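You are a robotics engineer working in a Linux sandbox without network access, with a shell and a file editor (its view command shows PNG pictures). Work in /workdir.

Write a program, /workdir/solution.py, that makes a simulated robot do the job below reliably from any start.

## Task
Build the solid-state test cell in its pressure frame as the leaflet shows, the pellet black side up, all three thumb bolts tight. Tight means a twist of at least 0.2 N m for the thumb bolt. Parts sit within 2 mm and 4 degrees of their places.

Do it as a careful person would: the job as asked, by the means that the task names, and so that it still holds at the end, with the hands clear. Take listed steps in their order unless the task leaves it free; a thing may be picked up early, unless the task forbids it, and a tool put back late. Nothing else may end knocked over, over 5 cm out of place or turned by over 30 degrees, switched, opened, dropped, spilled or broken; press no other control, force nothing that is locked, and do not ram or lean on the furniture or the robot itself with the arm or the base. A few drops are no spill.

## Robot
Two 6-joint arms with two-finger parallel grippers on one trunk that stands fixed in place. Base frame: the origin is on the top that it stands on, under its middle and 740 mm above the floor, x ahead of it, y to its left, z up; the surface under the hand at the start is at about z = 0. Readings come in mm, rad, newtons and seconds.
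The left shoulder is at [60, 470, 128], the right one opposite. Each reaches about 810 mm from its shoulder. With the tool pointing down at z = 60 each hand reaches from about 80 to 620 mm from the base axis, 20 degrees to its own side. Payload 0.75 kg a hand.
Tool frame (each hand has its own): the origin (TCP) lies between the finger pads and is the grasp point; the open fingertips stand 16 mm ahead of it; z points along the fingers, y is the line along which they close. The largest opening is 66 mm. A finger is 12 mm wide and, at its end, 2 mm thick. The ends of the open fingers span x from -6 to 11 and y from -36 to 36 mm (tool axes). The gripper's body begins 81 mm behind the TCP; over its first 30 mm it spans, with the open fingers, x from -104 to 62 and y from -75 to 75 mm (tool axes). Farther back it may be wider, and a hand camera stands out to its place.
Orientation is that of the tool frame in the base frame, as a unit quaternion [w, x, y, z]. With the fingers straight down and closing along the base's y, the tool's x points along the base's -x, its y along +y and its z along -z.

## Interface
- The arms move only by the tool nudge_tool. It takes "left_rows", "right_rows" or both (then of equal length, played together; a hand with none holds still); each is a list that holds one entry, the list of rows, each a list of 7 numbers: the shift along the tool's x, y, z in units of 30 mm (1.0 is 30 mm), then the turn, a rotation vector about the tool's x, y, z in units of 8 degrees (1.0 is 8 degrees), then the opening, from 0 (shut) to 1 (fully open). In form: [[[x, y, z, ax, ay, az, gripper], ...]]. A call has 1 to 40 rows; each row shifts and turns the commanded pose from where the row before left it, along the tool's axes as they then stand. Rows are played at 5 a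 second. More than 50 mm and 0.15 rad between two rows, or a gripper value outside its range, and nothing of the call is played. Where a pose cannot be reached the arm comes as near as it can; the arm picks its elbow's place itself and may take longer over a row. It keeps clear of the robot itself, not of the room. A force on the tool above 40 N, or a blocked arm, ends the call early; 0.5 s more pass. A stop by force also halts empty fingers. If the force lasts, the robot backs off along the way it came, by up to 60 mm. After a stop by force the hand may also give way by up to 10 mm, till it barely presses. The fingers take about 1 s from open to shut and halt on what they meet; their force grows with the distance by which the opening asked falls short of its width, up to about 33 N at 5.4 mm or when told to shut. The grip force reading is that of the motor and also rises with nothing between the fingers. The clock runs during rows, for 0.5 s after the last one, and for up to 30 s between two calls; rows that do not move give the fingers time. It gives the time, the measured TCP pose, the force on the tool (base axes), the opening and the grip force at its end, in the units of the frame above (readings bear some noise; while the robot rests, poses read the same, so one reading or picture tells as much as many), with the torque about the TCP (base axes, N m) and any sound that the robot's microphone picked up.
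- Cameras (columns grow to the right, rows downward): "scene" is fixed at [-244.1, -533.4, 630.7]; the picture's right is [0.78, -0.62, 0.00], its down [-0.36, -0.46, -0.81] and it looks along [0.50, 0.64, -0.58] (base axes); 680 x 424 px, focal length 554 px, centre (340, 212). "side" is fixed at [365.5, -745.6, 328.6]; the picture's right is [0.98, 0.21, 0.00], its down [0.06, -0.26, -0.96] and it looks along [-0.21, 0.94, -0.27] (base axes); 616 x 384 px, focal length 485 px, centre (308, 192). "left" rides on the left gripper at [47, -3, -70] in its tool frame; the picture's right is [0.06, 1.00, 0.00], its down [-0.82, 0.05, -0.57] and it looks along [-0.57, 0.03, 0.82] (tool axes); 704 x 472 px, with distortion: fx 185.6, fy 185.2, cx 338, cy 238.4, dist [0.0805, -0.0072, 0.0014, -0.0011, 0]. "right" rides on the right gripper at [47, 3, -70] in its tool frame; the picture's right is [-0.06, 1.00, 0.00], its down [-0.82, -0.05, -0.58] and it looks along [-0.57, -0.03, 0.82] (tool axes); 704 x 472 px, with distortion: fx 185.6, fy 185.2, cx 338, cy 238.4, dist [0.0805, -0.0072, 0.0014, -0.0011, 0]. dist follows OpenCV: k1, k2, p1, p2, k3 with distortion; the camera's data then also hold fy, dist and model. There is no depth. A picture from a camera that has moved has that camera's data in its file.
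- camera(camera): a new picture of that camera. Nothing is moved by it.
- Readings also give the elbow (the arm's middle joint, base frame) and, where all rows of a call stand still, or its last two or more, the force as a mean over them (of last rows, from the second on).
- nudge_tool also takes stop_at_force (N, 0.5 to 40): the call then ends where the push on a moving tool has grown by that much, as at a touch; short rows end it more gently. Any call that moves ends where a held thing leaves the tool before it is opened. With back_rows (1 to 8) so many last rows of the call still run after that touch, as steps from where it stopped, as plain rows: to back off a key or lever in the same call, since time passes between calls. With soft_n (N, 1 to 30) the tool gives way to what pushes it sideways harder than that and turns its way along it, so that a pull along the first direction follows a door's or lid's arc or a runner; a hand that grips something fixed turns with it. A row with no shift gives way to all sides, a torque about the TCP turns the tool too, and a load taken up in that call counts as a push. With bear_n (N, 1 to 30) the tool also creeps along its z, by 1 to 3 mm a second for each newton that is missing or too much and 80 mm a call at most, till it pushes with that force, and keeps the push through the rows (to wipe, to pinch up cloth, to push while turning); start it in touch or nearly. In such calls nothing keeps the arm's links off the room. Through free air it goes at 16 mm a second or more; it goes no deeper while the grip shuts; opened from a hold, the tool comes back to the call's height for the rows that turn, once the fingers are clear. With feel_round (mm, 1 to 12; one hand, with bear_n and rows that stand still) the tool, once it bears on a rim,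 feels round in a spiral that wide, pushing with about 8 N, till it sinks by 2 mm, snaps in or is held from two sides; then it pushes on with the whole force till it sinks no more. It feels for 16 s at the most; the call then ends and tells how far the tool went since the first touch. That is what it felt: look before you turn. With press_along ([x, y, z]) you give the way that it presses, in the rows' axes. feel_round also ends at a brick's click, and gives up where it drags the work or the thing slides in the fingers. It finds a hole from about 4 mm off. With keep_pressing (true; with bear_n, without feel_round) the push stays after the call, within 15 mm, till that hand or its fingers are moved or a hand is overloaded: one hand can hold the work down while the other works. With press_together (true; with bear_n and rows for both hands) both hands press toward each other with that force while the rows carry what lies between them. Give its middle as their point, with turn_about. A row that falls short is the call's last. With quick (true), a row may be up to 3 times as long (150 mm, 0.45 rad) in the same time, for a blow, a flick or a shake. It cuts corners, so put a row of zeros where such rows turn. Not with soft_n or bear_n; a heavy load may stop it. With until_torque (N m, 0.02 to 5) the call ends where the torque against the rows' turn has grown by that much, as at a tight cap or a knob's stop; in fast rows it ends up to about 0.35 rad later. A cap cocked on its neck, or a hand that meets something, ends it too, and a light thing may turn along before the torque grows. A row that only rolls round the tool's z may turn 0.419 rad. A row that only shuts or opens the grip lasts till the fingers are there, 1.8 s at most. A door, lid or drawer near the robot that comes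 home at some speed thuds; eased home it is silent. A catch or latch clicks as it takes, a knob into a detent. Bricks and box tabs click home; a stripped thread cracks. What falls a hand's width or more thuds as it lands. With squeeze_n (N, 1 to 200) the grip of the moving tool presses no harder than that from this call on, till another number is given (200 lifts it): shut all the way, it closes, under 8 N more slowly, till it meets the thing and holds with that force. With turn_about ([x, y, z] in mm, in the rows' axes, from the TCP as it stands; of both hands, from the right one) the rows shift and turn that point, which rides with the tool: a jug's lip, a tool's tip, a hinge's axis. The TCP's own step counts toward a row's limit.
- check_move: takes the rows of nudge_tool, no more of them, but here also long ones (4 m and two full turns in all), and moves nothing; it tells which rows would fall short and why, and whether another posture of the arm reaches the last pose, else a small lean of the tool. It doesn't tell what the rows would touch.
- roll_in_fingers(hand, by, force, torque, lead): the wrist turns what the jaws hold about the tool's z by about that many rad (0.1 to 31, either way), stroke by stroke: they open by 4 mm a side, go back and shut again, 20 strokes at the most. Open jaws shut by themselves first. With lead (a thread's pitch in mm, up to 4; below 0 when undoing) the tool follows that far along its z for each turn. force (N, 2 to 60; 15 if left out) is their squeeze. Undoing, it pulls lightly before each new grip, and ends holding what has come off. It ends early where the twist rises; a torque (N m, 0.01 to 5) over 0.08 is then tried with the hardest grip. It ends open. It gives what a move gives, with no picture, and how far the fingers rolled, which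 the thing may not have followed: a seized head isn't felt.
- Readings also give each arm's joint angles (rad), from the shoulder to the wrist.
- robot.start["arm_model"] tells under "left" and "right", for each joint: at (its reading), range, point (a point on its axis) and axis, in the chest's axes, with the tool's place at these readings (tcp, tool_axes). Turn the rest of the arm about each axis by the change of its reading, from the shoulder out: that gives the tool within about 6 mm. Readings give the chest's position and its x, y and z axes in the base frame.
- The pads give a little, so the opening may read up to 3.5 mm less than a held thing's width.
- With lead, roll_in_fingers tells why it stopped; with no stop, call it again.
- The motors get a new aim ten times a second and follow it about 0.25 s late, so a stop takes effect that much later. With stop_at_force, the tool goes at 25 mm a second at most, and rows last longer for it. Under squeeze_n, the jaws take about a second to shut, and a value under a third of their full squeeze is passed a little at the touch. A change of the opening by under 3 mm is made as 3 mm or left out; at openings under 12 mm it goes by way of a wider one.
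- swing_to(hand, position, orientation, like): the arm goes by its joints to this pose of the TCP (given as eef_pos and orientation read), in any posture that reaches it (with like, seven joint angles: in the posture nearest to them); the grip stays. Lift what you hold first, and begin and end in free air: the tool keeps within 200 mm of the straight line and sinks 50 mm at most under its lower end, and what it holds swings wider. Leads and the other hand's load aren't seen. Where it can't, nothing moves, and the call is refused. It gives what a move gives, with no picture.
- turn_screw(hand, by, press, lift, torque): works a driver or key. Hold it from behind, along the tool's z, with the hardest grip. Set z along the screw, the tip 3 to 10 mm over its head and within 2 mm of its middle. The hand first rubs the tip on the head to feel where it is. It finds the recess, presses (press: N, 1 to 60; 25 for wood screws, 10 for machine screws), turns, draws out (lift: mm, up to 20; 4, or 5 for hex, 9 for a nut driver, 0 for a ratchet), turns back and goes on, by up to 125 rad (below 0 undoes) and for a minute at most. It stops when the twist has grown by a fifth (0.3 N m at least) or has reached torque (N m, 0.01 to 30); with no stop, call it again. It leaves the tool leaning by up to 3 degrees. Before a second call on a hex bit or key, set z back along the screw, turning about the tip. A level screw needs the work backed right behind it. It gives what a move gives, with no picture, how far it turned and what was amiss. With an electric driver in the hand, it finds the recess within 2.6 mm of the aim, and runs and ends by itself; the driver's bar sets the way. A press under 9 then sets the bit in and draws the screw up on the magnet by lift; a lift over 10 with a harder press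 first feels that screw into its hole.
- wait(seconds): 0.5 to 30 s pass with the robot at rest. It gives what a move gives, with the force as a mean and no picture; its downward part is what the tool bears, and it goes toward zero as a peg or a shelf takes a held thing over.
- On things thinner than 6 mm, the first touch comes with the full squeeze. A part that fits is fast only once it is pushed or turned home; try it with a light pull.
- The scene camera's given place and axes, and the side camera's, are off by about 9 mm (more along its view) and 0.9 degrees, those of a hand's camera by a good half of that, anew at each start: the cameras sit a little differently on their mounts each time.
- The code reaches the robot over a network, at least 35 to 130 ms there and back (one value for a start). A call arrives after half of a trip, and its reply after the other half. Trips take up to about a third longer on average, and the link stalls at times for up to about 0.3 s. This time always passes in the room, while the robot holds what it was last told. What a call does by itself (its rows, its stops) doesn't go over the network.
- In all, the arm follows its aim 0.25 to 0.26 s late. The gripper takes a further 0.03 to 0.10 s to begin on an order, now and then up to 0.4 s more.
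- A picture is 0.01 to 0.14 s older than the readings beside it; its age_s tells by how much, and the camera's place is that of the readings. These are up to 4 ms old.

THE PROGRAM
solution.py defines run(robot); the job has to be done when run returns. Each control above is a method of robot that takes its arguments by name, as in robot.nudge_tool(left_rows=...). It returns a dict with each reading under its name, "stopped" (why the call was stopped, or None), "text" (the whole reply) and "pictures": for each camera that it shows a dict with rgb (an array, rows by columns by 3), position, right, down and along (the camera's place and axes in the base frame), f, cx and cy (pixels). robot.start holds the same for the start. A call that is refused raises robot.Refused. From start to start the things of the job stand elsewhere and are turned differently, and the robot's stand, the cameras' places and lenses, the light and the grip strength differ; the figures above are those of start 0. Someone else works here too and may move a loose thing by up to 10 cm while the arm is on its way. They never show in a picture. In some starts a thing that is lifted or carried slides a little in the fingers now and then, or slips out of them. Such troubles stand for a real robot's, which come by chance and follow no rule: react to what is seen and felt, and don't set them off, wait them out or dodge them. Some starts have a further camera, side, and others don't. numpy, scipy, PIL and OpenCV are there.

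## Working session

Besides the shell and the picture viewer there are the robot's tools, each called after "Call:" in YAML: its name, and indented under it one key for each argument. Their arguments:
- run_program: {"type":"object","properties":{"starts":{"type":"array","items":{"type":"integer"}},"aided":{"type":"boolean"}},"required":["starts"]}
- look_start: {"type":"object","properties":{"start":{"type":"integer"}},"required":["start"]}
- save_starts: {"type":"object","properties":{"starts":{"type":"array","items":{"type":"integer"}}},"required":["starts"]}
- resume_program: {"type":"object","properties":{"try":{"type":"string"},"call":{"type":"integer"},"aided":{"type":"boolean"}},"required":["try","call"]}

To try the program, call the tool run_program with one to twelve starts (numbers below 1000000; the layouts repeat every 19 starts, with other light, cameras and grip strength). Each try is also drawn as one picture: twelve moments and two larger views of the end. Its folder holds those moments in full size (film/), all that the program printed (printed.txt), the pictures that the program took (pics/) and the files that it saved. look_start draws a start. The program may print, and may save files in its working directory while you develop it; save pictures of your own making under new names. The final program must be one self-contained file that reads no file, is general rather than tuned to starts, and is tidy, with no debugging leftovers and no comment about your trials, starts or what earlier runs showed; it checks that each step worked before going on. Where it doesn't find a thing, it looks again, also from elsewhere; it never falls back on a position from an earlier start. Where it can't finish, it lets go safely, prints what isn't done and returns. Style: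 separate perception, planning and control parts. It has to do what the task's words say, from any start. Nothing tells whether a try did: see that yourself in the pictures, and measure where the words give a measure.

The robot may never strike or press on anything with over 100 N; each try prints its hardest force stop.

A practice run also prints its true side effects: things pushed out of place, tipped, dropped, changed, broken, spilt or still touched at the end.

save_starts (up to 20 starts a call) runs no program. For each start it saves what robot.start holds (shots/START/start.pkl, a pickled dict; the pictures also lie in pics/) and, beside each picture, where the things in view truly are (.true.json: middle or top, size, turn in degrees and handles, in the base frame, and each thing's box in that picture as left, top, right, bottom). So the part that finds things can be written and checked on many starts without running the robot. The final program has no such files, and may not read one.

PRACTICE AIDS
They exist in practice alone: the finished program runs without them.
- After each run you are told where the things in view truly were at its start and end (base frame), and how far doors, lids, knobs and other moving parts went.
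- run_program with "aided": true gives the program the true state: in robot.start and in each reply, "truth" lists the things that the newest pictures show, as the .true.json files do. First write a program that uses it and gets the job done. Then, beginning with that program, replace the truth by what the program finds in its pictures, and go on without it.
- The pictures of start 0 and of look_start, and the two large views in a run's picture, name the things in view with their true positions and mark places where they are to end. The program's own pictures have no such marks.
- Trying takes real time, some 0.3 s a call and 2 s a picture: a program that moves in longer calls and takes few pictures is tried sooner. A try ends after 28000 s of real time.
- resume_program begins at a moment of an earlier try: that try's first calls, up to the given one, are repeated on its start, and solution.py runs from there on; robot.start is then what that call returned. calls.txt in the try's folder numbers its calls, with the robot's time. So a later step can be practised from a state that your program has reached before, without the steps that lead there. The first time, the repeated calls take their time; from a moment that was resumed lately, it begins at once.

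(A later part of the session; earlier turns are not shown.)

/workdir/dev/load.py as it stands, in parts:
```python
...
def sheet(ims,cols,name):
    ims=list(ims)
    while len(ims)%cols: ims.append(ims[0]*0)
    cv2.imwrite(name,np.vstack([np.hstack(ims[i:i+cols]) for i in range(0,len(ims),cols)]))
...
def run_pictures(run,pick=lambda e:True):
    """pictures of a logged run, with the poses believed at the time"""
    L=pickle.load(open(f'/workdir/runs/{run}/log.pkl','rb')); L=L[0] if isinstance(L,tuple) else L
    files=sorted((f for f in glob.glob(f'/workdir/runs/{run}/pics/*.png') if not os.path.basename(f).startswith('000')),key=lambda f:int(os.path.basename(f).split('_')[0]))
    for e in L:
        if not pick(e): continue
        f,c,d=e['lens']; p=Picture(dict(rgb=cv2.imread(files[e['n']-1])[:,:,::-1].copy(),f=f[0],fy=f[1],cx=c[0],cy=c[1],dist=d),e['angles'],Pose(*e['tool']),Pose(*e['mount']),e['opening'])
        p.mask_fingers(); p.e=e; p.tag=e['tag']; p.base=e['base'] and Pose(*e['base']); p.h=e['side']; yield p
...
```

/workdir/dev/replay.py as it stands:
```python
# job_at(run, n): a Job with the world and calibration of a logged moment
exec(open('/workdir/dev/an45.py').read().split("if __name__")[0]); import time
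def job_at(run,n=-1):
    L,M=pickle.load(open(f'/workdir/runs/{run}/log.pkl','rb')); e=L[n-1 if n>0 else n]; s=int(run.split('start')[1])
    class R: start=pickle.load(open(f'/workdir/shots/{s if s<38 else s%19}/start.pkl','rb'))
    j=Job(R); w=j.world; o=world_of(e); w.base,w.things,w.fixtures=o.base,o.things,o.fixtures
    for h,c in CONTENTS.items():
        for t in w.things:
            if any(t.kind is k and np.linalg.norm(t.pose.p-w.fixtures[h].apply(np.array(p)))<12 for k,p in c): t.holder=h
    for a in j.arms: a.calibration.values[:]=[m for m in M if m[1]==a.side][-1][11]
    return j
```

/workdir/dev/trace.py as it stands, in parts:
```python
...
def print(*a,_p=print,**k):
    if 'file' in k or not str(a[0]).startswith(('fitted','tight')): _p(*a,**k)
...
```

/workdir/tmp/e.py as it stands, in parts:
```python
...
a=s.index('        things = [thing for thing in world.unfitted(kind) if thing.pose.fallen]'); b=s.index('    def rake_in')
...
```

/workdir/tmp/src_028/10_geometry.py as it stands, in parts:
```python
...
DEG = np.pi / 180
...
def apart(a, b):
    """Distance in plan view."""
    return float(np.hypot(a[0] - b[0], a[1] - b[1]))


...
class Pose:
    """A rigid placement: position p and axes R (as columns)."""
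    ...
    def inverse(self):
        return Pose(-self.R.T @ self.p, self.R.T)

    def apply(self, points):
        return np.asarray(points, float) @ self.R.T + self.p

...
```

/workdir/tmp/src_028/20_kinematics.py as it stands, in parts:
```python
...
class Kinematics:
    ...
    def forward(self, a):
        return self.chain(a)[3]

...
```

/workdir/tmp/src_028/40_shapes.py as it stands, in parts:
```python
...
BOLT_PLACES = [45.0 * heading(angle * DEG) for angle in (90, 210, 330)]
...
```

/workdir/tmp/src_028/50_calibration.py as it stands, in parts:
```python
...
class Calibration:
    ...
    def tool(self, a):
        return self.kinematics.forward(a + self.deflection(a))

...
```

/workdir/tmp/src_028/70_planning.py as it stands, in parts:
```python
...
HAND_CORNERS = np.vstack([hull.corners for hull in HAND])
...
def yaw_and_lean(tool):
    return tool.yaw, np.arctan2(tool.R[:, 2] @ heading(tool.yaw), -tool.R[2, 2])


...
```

```bash
cd /workdir; python3 - <<'E'
exec(open('/workdir/dev/replay.py').read())
L,M=pickle.load(open('runs/028_start105/log.pkl','rb'))
j=job_at('028_start105',115); w=j.world; a=j.arms[1]
H={n:Pose(*L[n-1]['hold'][1:]) for n in (114,115,116)}
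for m in M:
    if 889<m[6]<930 and m[1]=='right':
        T=a.calibration.tool(m[5]); s=''
        for n in (114,115,116):
            P=w.base.inverse()@T@H[n]; c=P.apply(np.array(BOLT_PLACES))
            k=[np.argmin(np.linalg.norm(c[:,:2]-b[:2],axis=1)) for b in BOLT_PLACES]
            if (n==115 and m[6]<915) or (n==116 and m[6]>900): s+=' | %s %s'%(P.p[:2].round(1),c[k,2].round(1))
        print('%.1f'%m[6],m[0],'lean %.1f'%(yaw_and_lean(T)[1]/DEG),np.array(m[10]),s)
print(T.yaw/DEG,w.base.yaw/DEG)
ims=[]
for p in run_pictures('028_start105',lambda e:e['n'] in (110,113,114,115,116,117)):
    ims.append(cv2.resize(np.ascontiguousarray(p.rgb[::-1,::-1,::-1][130:472,100:600]),None,fx=1,fy=1))
sheet(ims,3,'tmp/z.png')
E
```

```text
889.7 play lean -0.9 [-0.5 -0.3 -5.2]  | [371.5  -0.4] [38.1 38.1 38.1]
890.5 swing lean -0.8 [-0.5 -0.5 -6.6]  | [371.1  -0.2] [38.6 38.6 38.6]
897.9 play lean -0.1 [4.  4.6 0.3]  | [-6.4  5.7] [129.6 127.4 109.8]
898.7 swing lean -0.1 [ 1.3  2.7 -1. ]  | [-6.2  5.6] [129.5 127.3 109.7]
902.3 play lean -6.5 [-2.8 -3.8 -1.6]  | [-1.4 -3.2] [113.7 112.4 101.6] | [ 1.8 -5.6] [109.  108.9 109.1]
903.1 swing lean -6.7 [-4.1 -5.2 -1.7]  | [-1. -3.] [113.2 111.8 101.3] | [ 2.3 -5.4] [108.6 108.3 108.8]
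904.0 swing lean -6.8 [3.4 6.  0.9]  | [-0.5 -2.1] [111.8 110.5 100.1] | [ 2.8 -4.5] [107.2 107.1 107.6]
904.8 swing lean -6.7 [ 0.  -0.7 -1.4]  | [-0.3 -1.2] [111.9 110.6 100.1] | [ 2.9 -3.6] [107.3 107.2 107.6]
905.6 swing lean -6.4 [-2.5 -3.3 -4.1]  | [-0.2  0.2] [116.1 114.6 103.8] | [ 3.  -2.2] [111.4 111.1 111.3]
906.5 swing lean -6.7 [1.6 1.7 2.7]  | [-0.1 -0.1] [111.2 109.6  99.2] | [ 3.2 -2.5] [106.5 106.1 106.7]
907.4 swing lean -6.3 [-2.9 -3.4 -3.1]  | [-0.8 -0.6] [116.2 114.9 103.9] | [ 2.5 -3. ] [111.5 111.4 111.4]
908.2 swing lean -6.7 [0.8 2.3 4. ]  | [-0.5 -0.5] [110.9 109.5  99. ] | [ 2.8 -2.9] [106.3 106.  106.5]
909.0 swing lean -6.4 [-2.7 -4.9 -4.3]  | [-0.1 -0.6] [117.7 116.4 105.6] | [ 3.1 -3. ] [113.1 113.  113. ]
909.9 swing lean -6.0 [ 0.6  0.6 -1.6]  | [-2.2 -0.1] [116.7 115.4 104.1] | [ 1.1 -2.5] [112.  111.9 111.5]
910.7 swing lean -6.5 [ 1.   1.3 -0.2]  | [-0.9 -0.3] [113.8 112.3 101.6] | [ 2.4 -2.7] [109.1 108.8 109.1]
911.6 swing lean -6.7 [ 0.8  1.4 -2. ]  | [-0.1  0.2] [112.9 111.2 100.9] | [ 3.2 -2.2] [108.3 107.7 108.4]
912.5 swing lean -6.4 [ 3.7  5.2 -0.1]  | [0.  0.2] [111.6 109.9  99.3] | [ 3.3 -2.2] [107.  106.4 106.8]
913.3 swing lean -6.6 [-3.5 -4.4 -0.7]  | [-0.1  0.1] [111.1 109.5  98.9] | [ 3.1 -2.3] [106.4 106.  106.4]
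914.1 swing lean -6.4 [2.  4.3 9.7]  | [-0.8  0. ] [110.9 109.4  98.6] | [ 2.4 -2.4] [106.2 105.9 106.1]
916.1 play lean -6.6 [-2.6 -5.  -2.7]  | [ 2.7 -2.4] [106.3 105.8 106.4]
916.9 swing lean -6.7 [-3.3 -5.4 -3.7]  | [ 2.7 -2.4] [106.5 106.  106.6]
918.5 play lean -6.4 [-3.8 -4.6 -3. ]  | [-0.4 -0.9] [107.1 106.8 107. ]
919.4 swing lean -6.4 [-4.8 -4.7 -3.3]  | [-0.5 -0.8] [107.1 106.9 107.1]
920.2 swing lean -6.2 [ 0.6  0.6 -1.8]  | [-1.4  0.6] [107.4 107.3 107.2]
921.1 swing lean -6.6 [-1.2 -0.9 -2.2]  | [0.7 0.3] [109.3 109.  109.5]
921.9 swing lean -6.3 [ 3.5  5.2 -0.9]  | [-0.8  0.6] [108.1 107.9 108. ]
922.8 swing lean -6.4 [ 4.8  5.3 -0.7]  | [-0.7  0.5] [106.9 106.7 106.8]
923.6 swing lean -6.4 [-0.4 -2.5 -3.2]  | [0.2 0.1] [111. 111. 111.]
924.5 swing lean -6.6 [-0.4  0.6 -1.9]  | [0.4 0.6] [106.2 105.8 106.3]
925.3 swing lean -6.6 [-1.6 -2.5 -2.9]  | [0.7 0.7] [107.9 107.5 108. ]
926.2 swing lean -6.3 [ 2.4  5.8 -0.8]  | [-0.8  1. ] [107.5 107.3 107.3]
927.0 swing lean -6.5 [2.8 4.2 5.4]  | [-0.9  0.4] [103.4 103.2 103.4]
928.0 swing lean -6.2 [4.1 5.8 0.7]  | [-0.6  0.2] [103.7 103.6 103.5]
928.8 swing lean -6.5 [-2.1 -3.5  0.1]  | [0.6 0.2] [103.3 103.1 103.4]
929.7 swing lean -6.2 [1.8 4.3 8.2]  | [-0.9  0.5] [103.  102.9 102.7]
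33.42530599834692 -112.56210392374028
```

View /workdir/tmp/z.png

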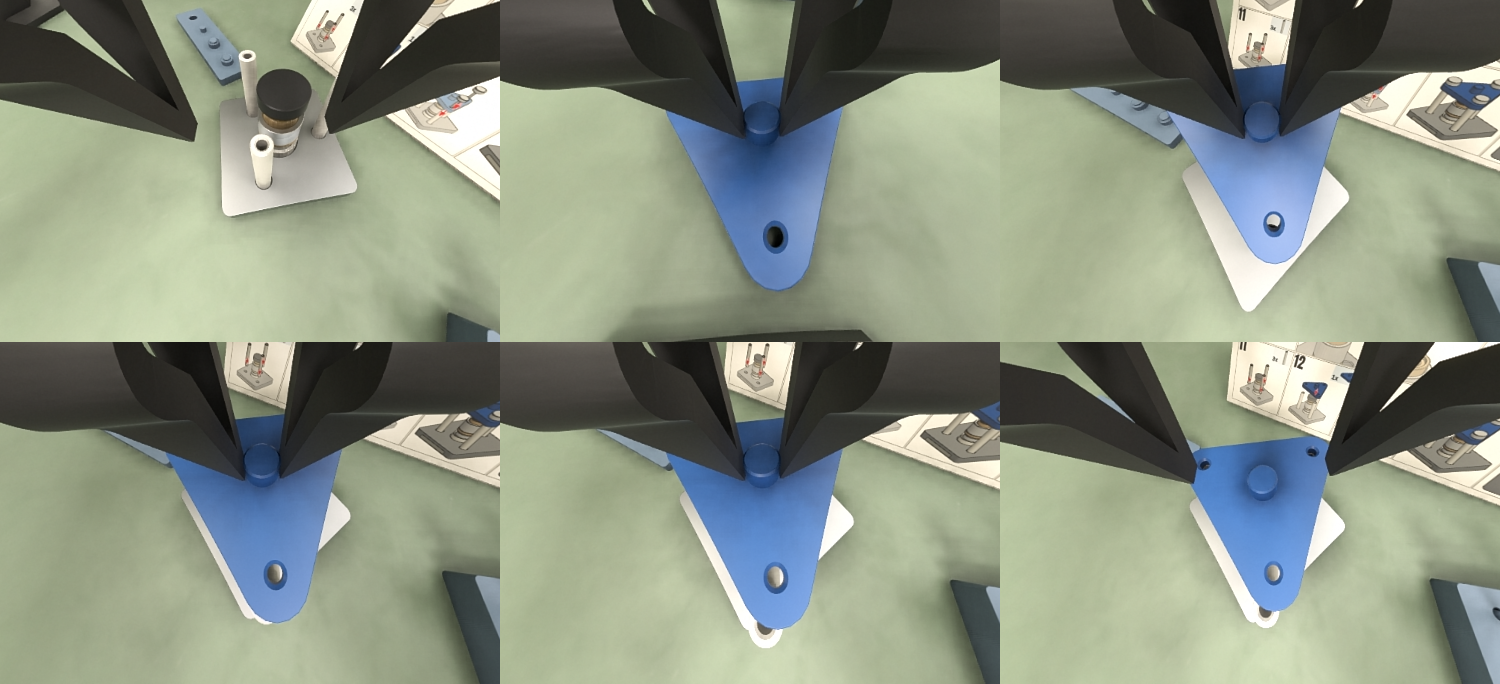

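```bash
cd /workdir; python3 - <<'E'
exec(open('/workdir/dev/replay.py').read())
for run in sorted(glob.glob('runs/02[5678]_start*')):
    L,M=pickle.load(open(run+'/log.pkl','rb'))
    for e in L:
        if e['hold'] and e['tag'] in('watch_hold<seek','watch_hold<watch_from_above'):
            t=(Pose(*e['tool'])@Pose(*e['hold'][1:])).tilt/DEG
            if t>(2.5 if 'seek' in e['tag'] else 5): print(run[5:],e['n'],e['hold'][0],e['tag'][11:],round(t,1))
E
grep -h ' held ' runs/02[5678]_start*/notes.txt | python3 -c "
import sys,re
for l in sys.stdin:
    m=re.findall(r'\[(.*?)\]',l); a=[float(x) for x in m[1].split(',')]
    if max(map(abs,a[:2]))>4: print(l.strip())
"
```

```text
025_start74 141 thumb bolt watch_from_above 8.3
025_start74 170 thumb bolt watch_from_above 7.2
025_start74 199 thumb bolt watch_from_above 5.9
025_start74 228 thumb bolt watch_from_above 8.2
027_start77 53 lower seal ring watch_from_above 9.1
028_start105 115 pressure plate seek 9.9Traceback (most recent call last):
  File "<string>", line 4, in <module>
    m=re.findall(r'\[(.*?)\]',l); a=[float(x) for x in m[1].split(',')]
                                                       ~^^^
IndexError: list index out of range
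```

```bash
cd /workdir; grep -c 'out of reach' runs/02[5678]_start*/notes.txt | grep -v ':0'; grep -n -B2 -A2 -E ' 90[5-8]\.' runs/028_start106/calls.txt | head -20; python3 - <<'E'
exec(open('/workdir/dev/replay.py').read())
R=[]
for run in sorted(glob.glob('runs/02[5678]_start*')):
    L,M=pickle.load(open(run+'/log.pkl','rb'))
    for m in M:
        s=1 if m[1]=='right' else -1
        if m[5][0]*s>1.27 and m[5][2]>2.3: R.append((run[5:],m[1][0],m[0],*np.round(m[5],2)))
seen=set()
for r in R:
    k=(r[0],r[1],round(r[4]*5),round(r[5]*5))
    if k not in seen: seen.add(k); print(*r)
E
```

```text
runs/028_start106/notes.txt:6
726-726 898.1 s nudge_tool
727-727 898.2 s camera
728:728 907.9 s nudge_tool
729:729 908.7 s swing_to
730-730 909.5 s swing_to
731-731 910.5 s nudge_tool
025_start59 l play -1.28 -0.05 2.34 -0.78 0.88 1.91
025_start60 r play 1.31 -0.38 2.51 0.15 1.0 1.47
025_start60 r play 1.32 -0.28 2.57 0.17 0.85 1.45
025_start64 l play -1.3 -0.25 2.45 -0.42 1.0 -1.23
025_start64 l play -1.3 -0.16 2.51 -0.46 0.87 -1.15
025_start68 l play -1.3 -0.25 2.5 -0.48 0.96 1.85
025_start68 l play -1.29 -0.15 2.55 -0.53 0.83 1.95
025_start68 l play -1.31 0.19 2.45 -1.38 1.21 2.59
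025_start68 l play -1.3 0.32 2.45 -1.43 1.19 2.72
025_start68 l play -1.3 0.06 2.43 -1.33 1.23 2.45
025_start69 l play -1.29 0.24 2.33 -1.42 1.03 2.43
025_start69 l play -1.29 0.34 2.34 -1.49 1.02 2.56
025_start72 l play -1.3 0.09 2.44 -1.24 1.13 2.41
025_start72 l play -1.3 0.2 2.46 -1.29 1.09 2.54
025_start72 r play 1.28 -0.32 2.48 0.23 0.96 -1.53
025_start72 r play 1.29 -0.21 2.53 0.26 0.81 -1.58
025_start74 l play -1.27 -0.35 2.53 0.0 1.2 -0.38
025_start74 r play 1.29 0.13 2.41 1.22 1.13 -2.45
026_start23 r play 1.3 0.09 2.65 1.74 1.28 -2.78
026_start23 r play 1.29 0.12 2.66 1.74 1.31 -2.82
026_start28 r play 1.27 -0.14 2.36 -0.52 0.51 0.95
026_start28 r play 1.29 0.21 2.33 1.39 1.0 -2.37
026_start28 r play 1.29 0.34 2.33 1.46 0.99 -2.52
026_start4 r play 1.3 0.09 2.66 1.74 1.29 -2.78
026_start4 r swing 1.29 0.11 2.65 1.75 1.29 -2.8
026_start9 r play 1.27 -0.14 2.35 -0.51 0.52 0.94
026_start9 r play 1.3 0.2 2.36 1.46 0.95 -2.37
026_start9 r play 1.3 0.31 2.37 1.55 0.94 -2.52
027_start76 l play -1.29 -0.17 2.51 -0.57 1.28 2.51
027_start76 l play -1.29 -0.06 2.55 -0.61 1.16 2.61
027_start76 l play -1.27 -0.38 2.53 -0.22 1.03 1.81
027_start77 r play 1.31 -0.26 2.55 0.64 1.13 -2.22
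027_start77 r play 1.29 -0.29 2.47 0.32 0.86 -1.28
027_start80 l play -1.31 -0.11 2.58 -1.11 1.08 2.36
027_start80 l play -1.31 0.02 2.6 -1.2 1.01 2.52
027_start80 l play -1.27 -0.34 2.5 -0.27 0.99 1.5
027_start80 r play 1.31 0.1 2.65 1.75 1.28 -2.78
027_start80 r swing 1.28 0.11 2.66 1.73 1.31 -2.79
027_start80 r play 1.32 -0.22 2.39 0.28 0.94 1.37
027_start83 l play -1.3 -0.25 2.45 -0.42 1.0 -1.22
027_start83 l play -1.3 -0.16 2.51 -0.46 0.87 -1.15
027_start85 r play 1.27 -0.14 2.35 -0.51 0.52 0.94
027_start85 r play 1.28 0.22 2.32 1.38 1.01 -2.37
027_start85 r play 1.29 0.33 2.33 1.46 0.99 -2.51
027_start85 r play 1.31 -0.08 2.44 0.28 0.82 1.4
027_start85 l play -1.3 -0.03 2.46 -1.0 1.03 2.25
027_start85 r play 1.28 0.04 2.53 0.56 1.24 -2.65
027_start85 r play 1.29 -0.32 2.47 0.04 1.04 0.78
027_start85 r play 1.28 -0.22 2.52 0.05 0.89 0.76
027_start87 l play -1.29 -0.25 2.5 -0.48 0.97 1.86
027_start87 l play -1.29 -0.15 2.55 -0.53 0.83 1.95
027_start87 l play -1.3 0.19 2.44 -1.38 1.21 2.59
027_start87 l play -1.3 0.32 2.45 -1.43 1.19 2.72
027_start88 l play -1.31 0.19 2.4 -1.3 1.1 2.47
027_start88 l play -1.31 0.31 2.41 -1.36 1.09 2.6
027_start88 l play -1.28 -0.23 2.45 -0.33 0.88 1.54
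027_start91 l play -1.3 0.05 2.5 -1.31 1.07 2.41
027_start91 l play -1.3 0.17 2.52 -1.38 1.04 2.56
027_start91 l play -1.31 0.04 2.51 -1.32 1.06 2.41
027_start93 l play -1.28 -0.36 2.53 0.01 1.21 -0.39
028_start106 l play -1.29 -0.25 2.5 -0.47 0.96 1.86
028_start106 l play -1.29 -0.15 2.55 -0.53 0.83 1.95
028_start106 l play -1.32 0.19 2.44 -1.4 1.2 2.58
028_start106 l play -1.32 0.32 2.44 -1.44 1.18 2.72
028_start106 l swing -1.32 -0.1 2.45 -0.33 0.82 1.77
028_start106 r swing 1.29 -0.06 2.53 0.65 1.44 -2.54
028_start106 r play 1.29 -0.17 2.49 0.64 1.56 -2.45
028_start106 r play 1.29 0.12 2.49 0.65 1.49 -2.67
028_start110 l play -1.31 0.03 2.5 -1.31 1.07 2.4
028_start110 l play -1.31 0.17 2.51 -1.38 1.04 2.56
028_start112 r play 1.31 0.09 2.45 1.3 1.07 -2.44
028_start112 r play 1.3 0.22 2.47 1.38 1.04 -2.6
028_start78 l play -1.28 -0.06 2.35 -0.78 0.89 1.92
028_start78 r play 1.3 -0.2 2.38 0.23 1.01 1.45
028_start79 r play 1.31 -0.37 2.51 0.15 1.0 1.47
028_start79 r play 1.32 -0.28 2.57 0.17 0.85 1.45
028_start79 r play 1.32 -0.45 2.44 0.14 1.14 1.5
028_start82 l play -1.29 -0.31 2.46 -0.15 1.03 1.81
028_start82 l play -1.3 -0.21 2.51 -0.18 0.89 1.85
028_start84 l play -1.3 -0.27 2.51 -0.59 1.13 2.18
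028_start84 l play -1.28 -0.32 2.46 -0.28 1.02 1.76
028_start90 r play 1.28 -0.18 2.6 1.09 0.87 -2.17
028_start90 r play 1.28 -0.05 2.63 1.22 0.81 -2.36
028_start90 r play 1.27 -0.26 2.45 0.35 0.9 -1.58
```

```bash
cd /workdir; python3 - <<'E'
exec(open('/workdir/dev/replay.py').read())
j=job_at('028_start106'); A={a.side:a for a in j.arms}
R=[]
for run in sorted(glob.glob('runs/02[5678]_start*')):
    L,M=pickle.load(open(run+'/log.pkl','rb'))
    for m in M:
        k=A[m[1]].kinematics; T=k.forward(m[5])
        if apart(T.p,k.shoulder)<260:
            C=T.apply(HAND_CORNERS); d=np.linalg.norm(C[:,:2]-k.shoulder[:2],axis=1); i=d.argmin()
            e=np.linalg.norm(C-k.shoulder,axis=1)
            R.append((d[i],C[i,2],i,e.min(),e.argmin(),run[5:],m[1][0],round(m[6]),m[5]))
R.sort(key=lambda r:r[0]); seen=set()
for r in R:
    k=(r[5],r[6],round(r[1]/25))
    if k not in seen and (r[0]<128): seen.add(k); print('%.0f z%.0f c%d | %.0f c%d'%r[:5],*r[5:])
E
```

```text
29 z335 c2 | 162 c7 026_start5 r 523 [ 0.61 -0.78  2.27  0.44  1.95 -2.08]
31 z190 c31 | 64 c29 028_start79 r 907 [ 1.12 -1.34  2.7   0.2   1.2  -0.35]
34 z306 c1 | 163 c5 026_start0 l 421 [-0.64 -0.77  2.26 -0.4   1.91  2.12]
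34 z303 c1 | 166 c5 027_start93 l 133 [-0.67 -0.76  2.26 -0.29  1.88  2.05]
34 z331 c0 | 159 c5 026_start5 l 488 [-0.63 -0.78  2.28 -0.44  1.91  2.07]
36 z333 c2 | 158 c7 027_start86 r 1023 [ 0.58 -0.79  2.28  0.51  1.9  -2.05]
36 z308 c3 | 164 c7 026_start0 r 456 [ 0.64 -0.76  2.26  0.39  1.91 -2.06]
37 z331 c2 | 162 c7 025_start69 r 751 [ 0.64 -0.77  2.27  0.39  1.89 -2.03]
38 z329 c0 | 161 c5 027_start86 l 1238 [-0.63 -0.77  2.26 -0.45  1.87  2.11]
39 z333 c0 | 164 c5 025_start69 l 716 [-0.64 -0.76  2.26 -0.39  1.89  2.03]
39 z327 c2 | 160 c7 025_start70 r 169 [ 0.64 -0.77  2.28  0.35  1.86 -2.  ]
41 z331 c2 | 162 c7 027_start93 r 169 [ 0.62 -0.76  2.26  0.44  1.88 -2.06]
41 z334 c0 | 165 c5 025_start70 l 134 [-0.63 -0.75  2.25 -0.41  1.89  2.05]
49 z297 c5 | 176 c5 027_start86 r 1535 [ 0.13 -0.82  2.22  0.09  1.74  0.81]
52 z304 c5 | 182 c26 026_start5 r 530 [ 0.15 -0.81  2.21  0.02  1.78  0.78]
56 z299 c7 | 180 c7 026_start5 l 495 [-0.16 -0.81  2.22 -0.02  1.74 -0.79]
62 z331 c4 | 182 c26 026_start0 r 464 [ 0.17 -0.79  2.2  -0.03  1.74  0.78]
64 z301 c5 | 184 c5 027_start93 r 176 [ 0.15 -0.78  2.2   0.01  1.72  0.78]
65 z331 c6 | 181 c27 026_start0 l 428 [-0.18 -0.8   2.2   0.03  1.74 -0.73]
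68 z333 c6 | 180 c27 027_start93 l 141 [-0.21 -0.79  2.2   0.13  1.71 -0.8 ]
71 z284 c12 | 121 c4 026_start9 r 289 [ 1.1  -0.7   2.67 -0.74  0.96  1.47]
73 z297 c12 | 128 c4 026_start9 r 307 [ 1.1  -0.72  2.63 -0.72  1.02  1.43]
75 z274 c12 | 123 c4 027_start85 r 204 [ 0.99 -0.64  2.68 -0.69  0.85  1.4 ]
75 z307 c12 | 138 c4 027_start85 r 201 [ 0.98 -0.71  2.59 -0.61  0.97  1.28]
81 z223 c14 | 124 c14 027_start77 r 935 [ 1.19 -0.43  2.78  0.89  0.47 -1.42]
82 z208 c14 | 115 c14 027_start77 r 939 [ 1.19 -0.36  2.8   1.05  0.42 -1.59]
83 z280 c6 | 149 c7 028_start110 l 644 [-0.72 -0.66  2.3  -0.03  1.49 -1.22]
83 z241 c14 | 140 c14 027_start77 r 948 [ 1.19 -0.5   2.74  0.76  0.53 -1.27]
83 z314 c6 | 179 c7 028_start110 l 648 [-0.72 -0.66  2.19 -0.03  1.6  -1.22]
87 z304 c3 | 196 c3 025_start75 r 478 [ 0.82 -0.5   2.15  0.27  1.9  -2.31]
88 z301 c1 | 192 c5 025_start75 l 436 [-0.78 -0.51  2.16 -0.4   1.91  2.44]
88 z278 c4 | 150 c5 028_start82 l 663 [-0.96 -0.63  2.3   0.1   1.48  1.21]
89 z294 c3 | 189 c3 026_start7 r 469 [ 0.79 -0.52  2.17  0.37  1.86 -2.41]
90 z202 c7 | 116 c7 025_start68 r 828 [ 1.19 -0.6   2.45 -0.05  1.33 -0.86]
90 z168 c7 | 99 c7 025_start68 r 835 [ 1.18 -0.55  2.54 -0.05  1.2  -0.86]
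90 z168 c7 | 99 c7 028_start106 r 783 [ 1.18 -0.55  2.54 -0.05  1.2  -0.86]
90 z203 c7 | 118 c7 028_start106 r 775 [ 1.19 -0.6   2.44 -0.05  1.34 -0.86]
91 z297 c3 | 193 c3 025_start62 r 72 [ 0.8  -0.51  2.15  0.33  1.86 -2.39]
91 z297 c3 | 192 c3 026_start28 r 74 [ 0.8  -0.51  2.16  0.33  1.86 -2.39]
92 z297 c3 | 192 c3 026_start3 r 71 [ 0.8  -0.51  2.15  0.33  1.86 -2.39]
92 z297 c29 | 185 c27 026_start7 l 437 [-0.32 -0.69  2.19 -0.    1.63 -0.42]
92 z297 c3 | 192 c3 025_start69 r 522 [ 0.82 -0.51  2.15  0.29  1.85 -2.35]
92 z297 c3 | 193 c3 027_start80 r 72 [ 0.8  -0.51  2.15  0.32  1.86 -2.39]
92 z296 c3 | 192 c3 026_start1 r 71 [ 0.81 -0.51  2.16  0.32  1.86 -2.39]
92 z297 c1 | 193 c1 027_start81 l 30 [-0.81 -0.51  2.15 -0.33  1.86  2.38]
92 z296 c3 | 192 c3 025_start59 r 72 [ 0.8  -0.51  2.16  0.32  1.86 -2.4 ]
92 z297 c3 | 193 c3 028_start107 r 74 [ 0.8  -0.51  2.15  0.33  1.86 -2.39]
92 z296 c1 | 192 c1 025_start60 l 353 [-0.82 -0.5   2.16 -0.29  1.87  2.4 ]
92 z297 c1 | 193 c1 028_start78 l 31 [-0.8  -0.51  2.15 -0.32  1.86  2.39]
92 z297 c1 | 193 c1 025_start57 l 32 [-0.81 -0.51  2.15 -0.33  1.86  2.39]
92 z296 c1 | 192 c1 027_start80 l 32 [-0.8  -0.51  2.16 -0.32  1.86  2.39]
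92 z313 c6 | 182 c7 028_start82 l 682 [-0.71 -0.63  2.18  0.1   1.6  -1.14]
92 z296 c1 | 192 c1 028_start106 l 33 [-0.8  -0.51  2.15 -0.33  1.86  2.4 ]
92 z297 c3 | 193 c3 027_start89 r 73 [ 0.8  -0.51  2.15  0.33  1.86 -2.39]
92 z297 c3 | 192 c3 028_start79 r 75 [ 0.8  -0.51  2.15  0.33  1.86 -2.39]
92 z297 c3 | 193 c3 025_start72 r 73 [ 0.8  -0.51  2.15  0.33  1.86 -2.39]
92 z297 c3 | 192 c3 025_start58 r 70 [ 0.8  -0.51  2.15  0.33  1.86 -2.38]
93 z297 c1 | 193 c1 027_start89 l 32 [-0.8  -0.51  2.15 -0.33  1.86  2.39]
93 z297 c1 | 192 c1 027_start77 l 32 [-0.8  -0.51  2.15 -0.33  1.86  2.39]
93 z296 c1 | 192 c1 028_start110 l 31 [-0.8  -0.51  2.16 -0.33  1.86  2.39]
93 z297 c3 | 193 c3 028_start94 r 71 [ 0.8  -0.51  2.15  0.33  1.86 -2.39]
93 z298 c1 | 193 c1 027_start91 l 32 [-0.8  -0.51  2.15 -0.33  1.86  2.39]
93 z297 c3 | 192 c3 026_start2 r 74 [ 0.8  -0.51  2.15  0.32  1.86 -2.39]
93 z296 c3 | 192 c3 028_start82 r 76 [ 0.8  -0.51  2.16  0.33  1.86 -2.4 ]
93 z297 c3 | 193 c3 028_start84 r 73 [ 0.8  -0.51  2.15  0.32  1.86 -2.39]
93 z297 c3 | 193 c3 025_start68 r 71 [ 0.8  -0.51  2.15  0.32  1.86 -2.39]
93 z312 c6 | 181 c7 028_start82 l 681 [-0.71 -0.63  2.19  0.1   1.59 -1.14]
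93 z297 c1 | 192 c1 028_start79 l 33 [-0.8  -0.51  2.15 -0.33  1.86  2.39]
93 z297 c1 | 193 c1 028_start105 l 33 [-0.81 -0.51  2.15 -0.32  1.86  2.39]
93 z297 c1 | 192 c1 027_start87 l 31 [-0.8  -0.51  2.15 -0.33  1.86  2.39]
93 z297 c1 | 193 c1 027_start83 l 33 [-0.81 -0.51  2.15 -0.33  1.86  2.39]
93 z298 c3 | 194 c3 025_start60 r 394 [ 0.82 -0.51  2.15  0.31  1.85 -2.37]
93 z296 c1 | 192 c1 028_start92 l 34 [-0.8  -0.51  2.15 -0.33  1.86  2.39]
93 z297 c1 | 193 c1 028_start94 l 32 [-0.8  -0.51  2.15 -0.33  1.86  2.39]
93 z296 c3 | 192 c3 028_start106 r 73 [ 0.8  -0.51  2.15  0.33  1.86 -2.39]
93 z296 c3 | 192 c3 027_start87 r 70 [ 0.8  -0.51  2.15  0.33  1.86 -2.39]
93 z297 c1 | 193 c1 026_start1 l 32 [-0.8  -0.51  2.15 -0.33  1.86  2.39]
93 z297 c3 | 193 c3 025_start57 r 72 [ 0.8  -0.51  2.15  0.33  1.86 -2.4 ]
93 z297 c3 | 193 c3 028_start112 r 70 [ 0.8  -0.51  2.15  0.33  1.86 -2.39]
93 z297 c3 | 193 c3 027_start81 r 69 [ 0.8  -0.51  2.15  0.33  1.86 -2.39]
93 z296 c3 | 192 c3 025_start64 r 71 [ 0.8  -0.51  2.15  0.33  1.86 -2.39]
93 z297 c3 | 193 c3 027_start91 r 73 [ 0.8  -0.51  2.15  0.33  1.86 -2.39]
93 z297 c3 | 193 c3 027_start83 r 74 [ 0.81 -0.51  2.15  0.32  1.86 -2.39]
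93 z296 c3 | 192 c3 028_start78 r 71 [ 0.8  -0.51  2.15  0.33  1.86 -2.4 ]
93 z297 c3 | 193 c3 025_start74 r 74 [ 0.8  -0.51  2.15  0.33  1.86 -2.39]
93 z297 c3 | 192 c3 026_start4 r 74 [ 0.8  -0.51  2.15  0.33  1.86 -2.4 ]
93 z296 c1 | 192 c1 026_start9 l 33 [-0.8  -0.51  2.15 -0.32  1.86  2.39]
93 z297 c1 | 193 c1 025_start69 l 32 [-0.81 -0.51  2.15 -0.32  1.86  2.39]
93 z297 c1 | 193 c1 025_start64 l 32 [-0.8  -0.51  2.15 -0.32  1.86  2.4 ]
93 z297 c3 | 193 c3 026_start23 r 70 [ 0.8  -0.51  2.15  0.33  1.86 -2.39]
93 z297 c1 | 193 c1 028_start90 l 33 [-0.8  -0.51  2.15 -0.33  1.86  2.39]
93 z297 c1 | 193 c1 025_start59 l 32 [-0.8  -0.51  2.15 -0.32  1.86  2.39]
93 z297 c3 | 193 c3 027_start77 r 72 [ 0.8  -0.51  2.15  0.32  1.86 -2.39]
93 z296 c3 | 192 c3 025_start70 r 70 [ 0.8  -0.51  2.15  0.33  1.86 -2.4 ]
93 z298 c3 | 194 c3 027_start88 r 71 [ 0.8  -0.51  2.15  0.33  1.86 -2.39]
93 z296 c1 | 192 c1 026_start4 l 32 [-0.8  -0.5   2.15 -0.33  1.86  2.4 ]
93 z297 c1 | 193 c1 025_start70 l 31 [-0.81 -0.51  2.15 -0.32  1.86  2.39]
93 z297 c1 | 193 c1 028_start107 l 33 [-0.8  -0.51  2.15 -0.33  1.86  2.39]
93 z297 c1 | 193 c1 026_start2 l 33 [-0.8  -0.51  2.15 -0.33  1.86  2.4 ]
93 z297 c3 | 193 c3 028_start105 r 74 [ 0.8  -0.51  2.15  0.33  1.86 -2.39]
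93 z298 c1 | 193 c1 026_start3 l 32 [-0.81 -0.5   2.15 -0.33  1.86  2.38]
93 z297 c1 | 193 c1 025_start72 l 32 [-0.8  -0.51  2.15 -0.33  1.86  2.39]
93 z297 c1 | 193 c1 027_start88 l 32 [-0.8  -0.51  2.15 -0.33  1.86  2.39]
93 z297 c3 | 193 c3 028_start92 r 76 [ 0.81 -0.51  2.15  0.33  1.86 -2.39]
93 z297 c1 | 193 c1 025_start74 l 33 [-0.81 -0.5   2.15 -0.33  1.86  2.39]
93 z297 c3 | 193 c3 027_start76 r 75 [ 0.8  -0.5   2.15  0.33  1.86 -2.39]
93 z297 c3 | 193 c3 028_start110 r 70 [ 0.8  -0.5   2.15  0.33  1.86 -2.4 ]
93 z296 c1 | 192 c1 026_start23 l 31 [-0.81 -0.5   2.15 -0.32  1.86  2.39]
93 z297 c1 | 193 c1 027_start76 l 34 [-0.8  -0.5   2.15 -0.32  1.86  2.39]
93 z297 c1 | 193 c1 026_start28 l 33 [-0.81 -0.5   2.15 -0.33  1.86  2.39]
93 z297 c1 | 193 c1 025_start62 l 32 [-0.81 -0.5   2.15 -0.33  1.86  2.39]
93 z297 c1 | 193 c1 028_start112 l 31 [-0.81 -0.5   2.15 -0.32  1.86  2.39]
94 z297 c1 | 193 c1 028_start84 l 32 [-0.8  -0.5   2.15 -0.33  1.86  2.4 ]
94 z297 c1 | 193 c1 025_start58 l 31 [-0.8  -0.5   2.15 -0.33  1.86  2.39]
94 z297 c1 | 193 c1 027_start85 l 31 [-0.8  -0.5   2.15 -0.32  1.86  2.39]
94 z297 c3 | 193 c3 028_start90 r 74 [ 0.8  -0.5   2.15  0.32  1.86 -2.39]
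94 z298 c1 | 194 c1 027_start86 l 31 [-0.8  -0.5   2.15 -0.32  1.86  2.39]
94 z297 c1 | 194 c1 025_start68 l 31 [-0.8  -0.5   2.15 -0.32  1.86  2.39]
97 z143 c29 | 98 c29 028_start82 l 641 [-0.82 -0.51  2.62  0.09  1.04 -0.47]
99 z108 c29 | 101 c29 028_start82 l 646 [-0.84 -0.39  2.69  0.1   0.86 -0.5 ]
101 z177 c29 | 112 c29 028_start82 l 659 [-0.83 -0.57  2.53  0.1   1.18 -0.48]
101 z152 c3 | 104 c3 028_start106 r 952 [ 1.29 -0.07  2.53  0.65  1.45 -2.54]
101 z120 c3 | 101 c3 028_start106 r 932 [ 1.29  0.05  2.56  0.67  1.34 -2.63]
104 z146 c29 | 105 c29 025_start72 l 608 [-0.85 -0.46  2.59 -0.03  1.07 -0.1 ]
104 z147 c29 | 106 c29 028_start110 l 608 [-0.85 -0.46  2.59 -0.04  1.07 -0.1 ]
105 z143 c28 | 107 c28 028_start105 r 890 [ 0.68 -0.48  2.6   0.08  1.04 -0.05]
106 z179 c29 | 117 c29 028_start110 l 620 [-0.85 -0.52  2.5  -0.04  1.21 -0.1 ]
106 z112 c29 | 107 c29 025_start72 l 614 [-0.85 -0.34  2.65 -0.03  0.89 -0.09]
106 z110 c29 | 108 c29 028_start110 l 614 [-0.85 -0.33  2.65 -0.04  0.89 -0.1 ]
106 z244 c28 | 153 c26 028_start106 r 1071 [ 0.88 -0.6   2.33 -0.05  1.45  0.14]
107 z157 c29 | 111 c29 027_start93 l 522 [-1.28 -0.36  2.53  0.01  1.21 -0.39]
107 z155 c29 | 110 c29 025_start74 l 372 [-1.27 -0.35  2.53  0.    1.2  -0.38]
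107 z142 c3 | 108 c3 027_start85 r 1163 [ 1.28 -0.09  2.5   0.54  1.37 -2.56]
107 z107 c3 | 109 c3 027_start85 r 1168 [ 1.28  0.04  2.53  0.57  1.24 -2.65]
107 z163 c29 | 112 c27 027_start88 l 401 [-0.33 -0.3   2.51  0.01  1.29 -0.08]
108 z155 c29 | 111 c29 028_start112 l 380 [-1.27 -0.34  2.53  0.01  1.2  -0.38]
108 z123 c29 | 108 c29 025_start74 l 375 [-1.26 -0.25  2.58 -0.    1.05 -0.36]
108 z111 c28 | 109 c28 028_start105 r 888 [ 0.67 -0.38  2.66  0.09  0.87 -0.06]
108 z163 c29 | 113 c29 028_start107 l 406 [-0.33 -0.31  2.51  0.02  1.28 -0.08]
108 z162 c29 | 113 c29 028_start107 l 406 [-0.33 -0.31  2.51  0.02  1.28 -0.08]
108 z128 c29 | 108 c29 027_start88 l 399 [-0.33 -0.2   2.56  0.01  1.13 -0.08]
108 z123 c29 | 108 c29 028_start112 l 382 [-1.26 -0.24  2.58 -0.    1.05 -0.35]
109 z128 c29 | 109 c29 028_start107 l 400 [-0.33 -0.2   2.56  0.02  1.12 -0.08]
109 z124 c29 | 109 c29 027_start93 l 526 [-1.26 -0.25  2.58  0.    1.05 -0.36]
110 z97 c3 | 115 c3 028_start106 r 975 [ 1.29  0.26  2.5   0.67  1.37 -2.77]
111 z108 c1 | 112 c1 027_start76 l 356 [-1.29 -0.06  2.55 -0.61  1.16  2.61]
111 z140 c1 | 112 c1 027_start76 l 354 [-1.29 -0.16  2.51 -0.58  1.28  2.52]
112 z209 c28 | 138 c28 027_start85 r 1028 [ 0.07 -0.57  2.42 -0.01  1.29  0.1 ]
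112 z210 c10 | 119 c14 027_start80 r 1148 [ 0.75 -0.13  2.79  1.35  0.94 -2.58]
112 z227 c10 | 123 c6 027_start80 r 1158 [ 0.75 -0.22  2.77  1.29  0.98 -2.46]
112 z151 c29 | 115 c29 027_start88 l 598 [-1.06 -0.39  2.55  0.03  1.12 -0.04]
112 z175 c28 | 122 c28 027_start85 r 1026 [ 0.07 -0.52  2.51 -0.02  1.16  0.1 ]
115 z161 c8 | 119 c8 028_start106 l 471 [-0.62  0.16  2.8  -1.53  1.14  2.95]
115 z163 c8 | 120 c8 028_start106 l 469 [-0.62  0.15  2.8  -1.53  1.14  2.93]
116 z78 c6 | 124 c14 028_start106 r 992 [-0.52  0.01  2.79  1.38  1.09 -2.66]
116 z196 c8 | 121 c12 028_start106 l 479 [-0.62 -0.05  2.79 -1.44  1.17  2.71]
116 z70 c6 | 121 c14 027_start85 r 327 [ 0.69  0.02  2.79  1.41  1.04 -2.7 ]
117 z59 c6 | 121 c14 027_start85 r 329 [ 0.69  0.09  2.79  1.45  1.03 -2.77]
117 z67 c4 | 125 c12 028_start106 l 466 [-0.57  0.08  2.8  -1.45  1.17  2.86]
118 z257 c29 | 171 c27 028_start110 l 630 [-0.83 -0.59  2.27 -0.03  1.46 -0.03]
119 z136 c0 | 119 c0 025_start68 l 483 [-0.29  0.07  2.6  -0.97  1.36  2.73]
119 z48 c4 | 136 c0 027_start88 l 230 [-0.63  0.22  2.68 -1.24  1.13  2.82]
119 z104 c0 | 121 c0 025_start68 l 477 [-0.29  0.22  2.61 -1.    1.27  2.85]
119 z82 c4 | 128 c4 027_start88 l 233 [-0.63  0.04  2.68 -1.17  1.2   2.64]
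119 z254 c28 | 170 c26 028_start82 l 668 [-0.84 -0.57  2.26  0.1   1.46  0.04]
120 z62 c6 | 123 c14 028_start106 r 1001 [-0.5   0.11  2.79  1.46  1.08 -2.78]
120 z209 c29 | 145 c29 026_start1 r 207 [ 0.53 -0.54  2.4  -0.02  1.29 -0.02]
120 z175 c29 | 129 c29 026_start1 r 204 [ 0.53 -0.49  2.49 -0.02  1.15 -0.01]
121 z174 c29 | 129 c29 027_start77 r 836 [ 0.53 -0.48  2.49 -0.01  1.15 -0.01]
121 z172 c0 | 123 c5 027_start76 l 399 [-1.27 -0.38  2.53 -0.22  1.03  1.82]
121 z113 c7 | 122 c7 027_start77 r 922 [ 1.31 -0.26  2.56  0.64  1.13 -2.22]
122 z78 c6 | 126 c2 028_start112 r 981 [ 0.62  0.06  2.63  1.03  1.21 -2.67]
122 z78 c7 | 124 c2 027_start77 r 924 [ 1.31 -0.13  2.6   0.7   1.   -2.34]
123 z61 c6 | 129 c2 028_start112 r 984 [ 0.63  0.13  2.63  1.06  1.16 -2.75]
123 z132 c7 | 123 c7 028_start79 r 935 [ 1.28 -0.37  2.53  0.24  1.   -1.75]
123 z111 c7 | 125 c7 027_start77 r 930 [ 1.31 -0.24  2.55  0.65  1.13 -2.23]
124 z100 c7 | 125 c6 028_start79 r 928 [ 1.29 -0.27  2.58  0.26  0.86 -1.79]
124 z96 c6 | 128 c6 028_start112 r 990 [ 0.63 -0.02  2.62  1.02  1.25 -2.59]
125 z136 c1 | 125 c1 025_start60 r 1278 [ 1.31 -0.38  2.52  0.15  1.    1.47]
125 z163 c0 | 126 c1 025_start60 r 1287 [ 1.32 -0.38  2.52  0.15  0.99  1.48]
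125 z129 c4 | 125 c4 028_start84 l 252 [-0.99 -0.26  2.58 -0.68  0.98  2.07]
125 z125 c2 | 125 c2 025_start74 r 907 [-0.5   0.1   2.56  0.89  1.28 -2.7 ]
126 z103 c1 | 126 c0 025_start60 r 1281 [ 1.32 -0.28  2.58  0.17  0.84  1.45]
126 z272 c2 | 163 c7 028_start79 r 911 [ 0.97 -0.49  2.27  0.33  1.44 -1.85]
126 z135 c28 | 126 c28 028_start90 l 207 [-0.92 -0.37  2.56 -0.06  0.97  0.15]
126 z146 c4 | 127 c4 028_start84 l 262 [-0.98 -0.32  2.55 -0.66  1.04  2.02]
126 z111 c4 | 127 c4 028_start84 l 257 [-0.98 -0.2   2.61 -0.73  0.92  2.15]
126 z101 c28 | 129 c28 028_start90 l 205 [-0.92 -0.26  2.62 -0.06  0.8   0.15]
127 z84 c4 | 134 c4 025_start69 l 217 [-0.51  0.    2.7  -1.26  1.12  2.6 ]
127 z164 c0 | 127 c1 028_start79 r 896 [ 1.32 -0.37  2.51  0.15  0.99  1.48]
127 z50 c4 | 147 c0 025_start69 l 213 [-0.51  0.18  2.7  -1.35  1.07  2.81]
127 z164 c4 | 129 c5 027_start80 l 410 [-1.29 -0.35  2.5  -0.27  0.98  1.5 ]
127 z141 c29 | 128 c29 027_start80 l 235 [-0.84 -0.45  2.57 -0.01  0.92 -0.04]
127 z148 c2 | 128 c3 025_start74 r 914 [-0.5   0.01  2.54  0.87  1.34 -2.61]
128 z50 c7 | 129 c2 025_start74 r 913 [-0.5   0.16  2.56  0.9   1.24 -2.73]
128 z132 c4 | 128 c4 027_start80 l 404 [-1.29 -0.26  2.56 -0.3   0.84  1.54]
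```

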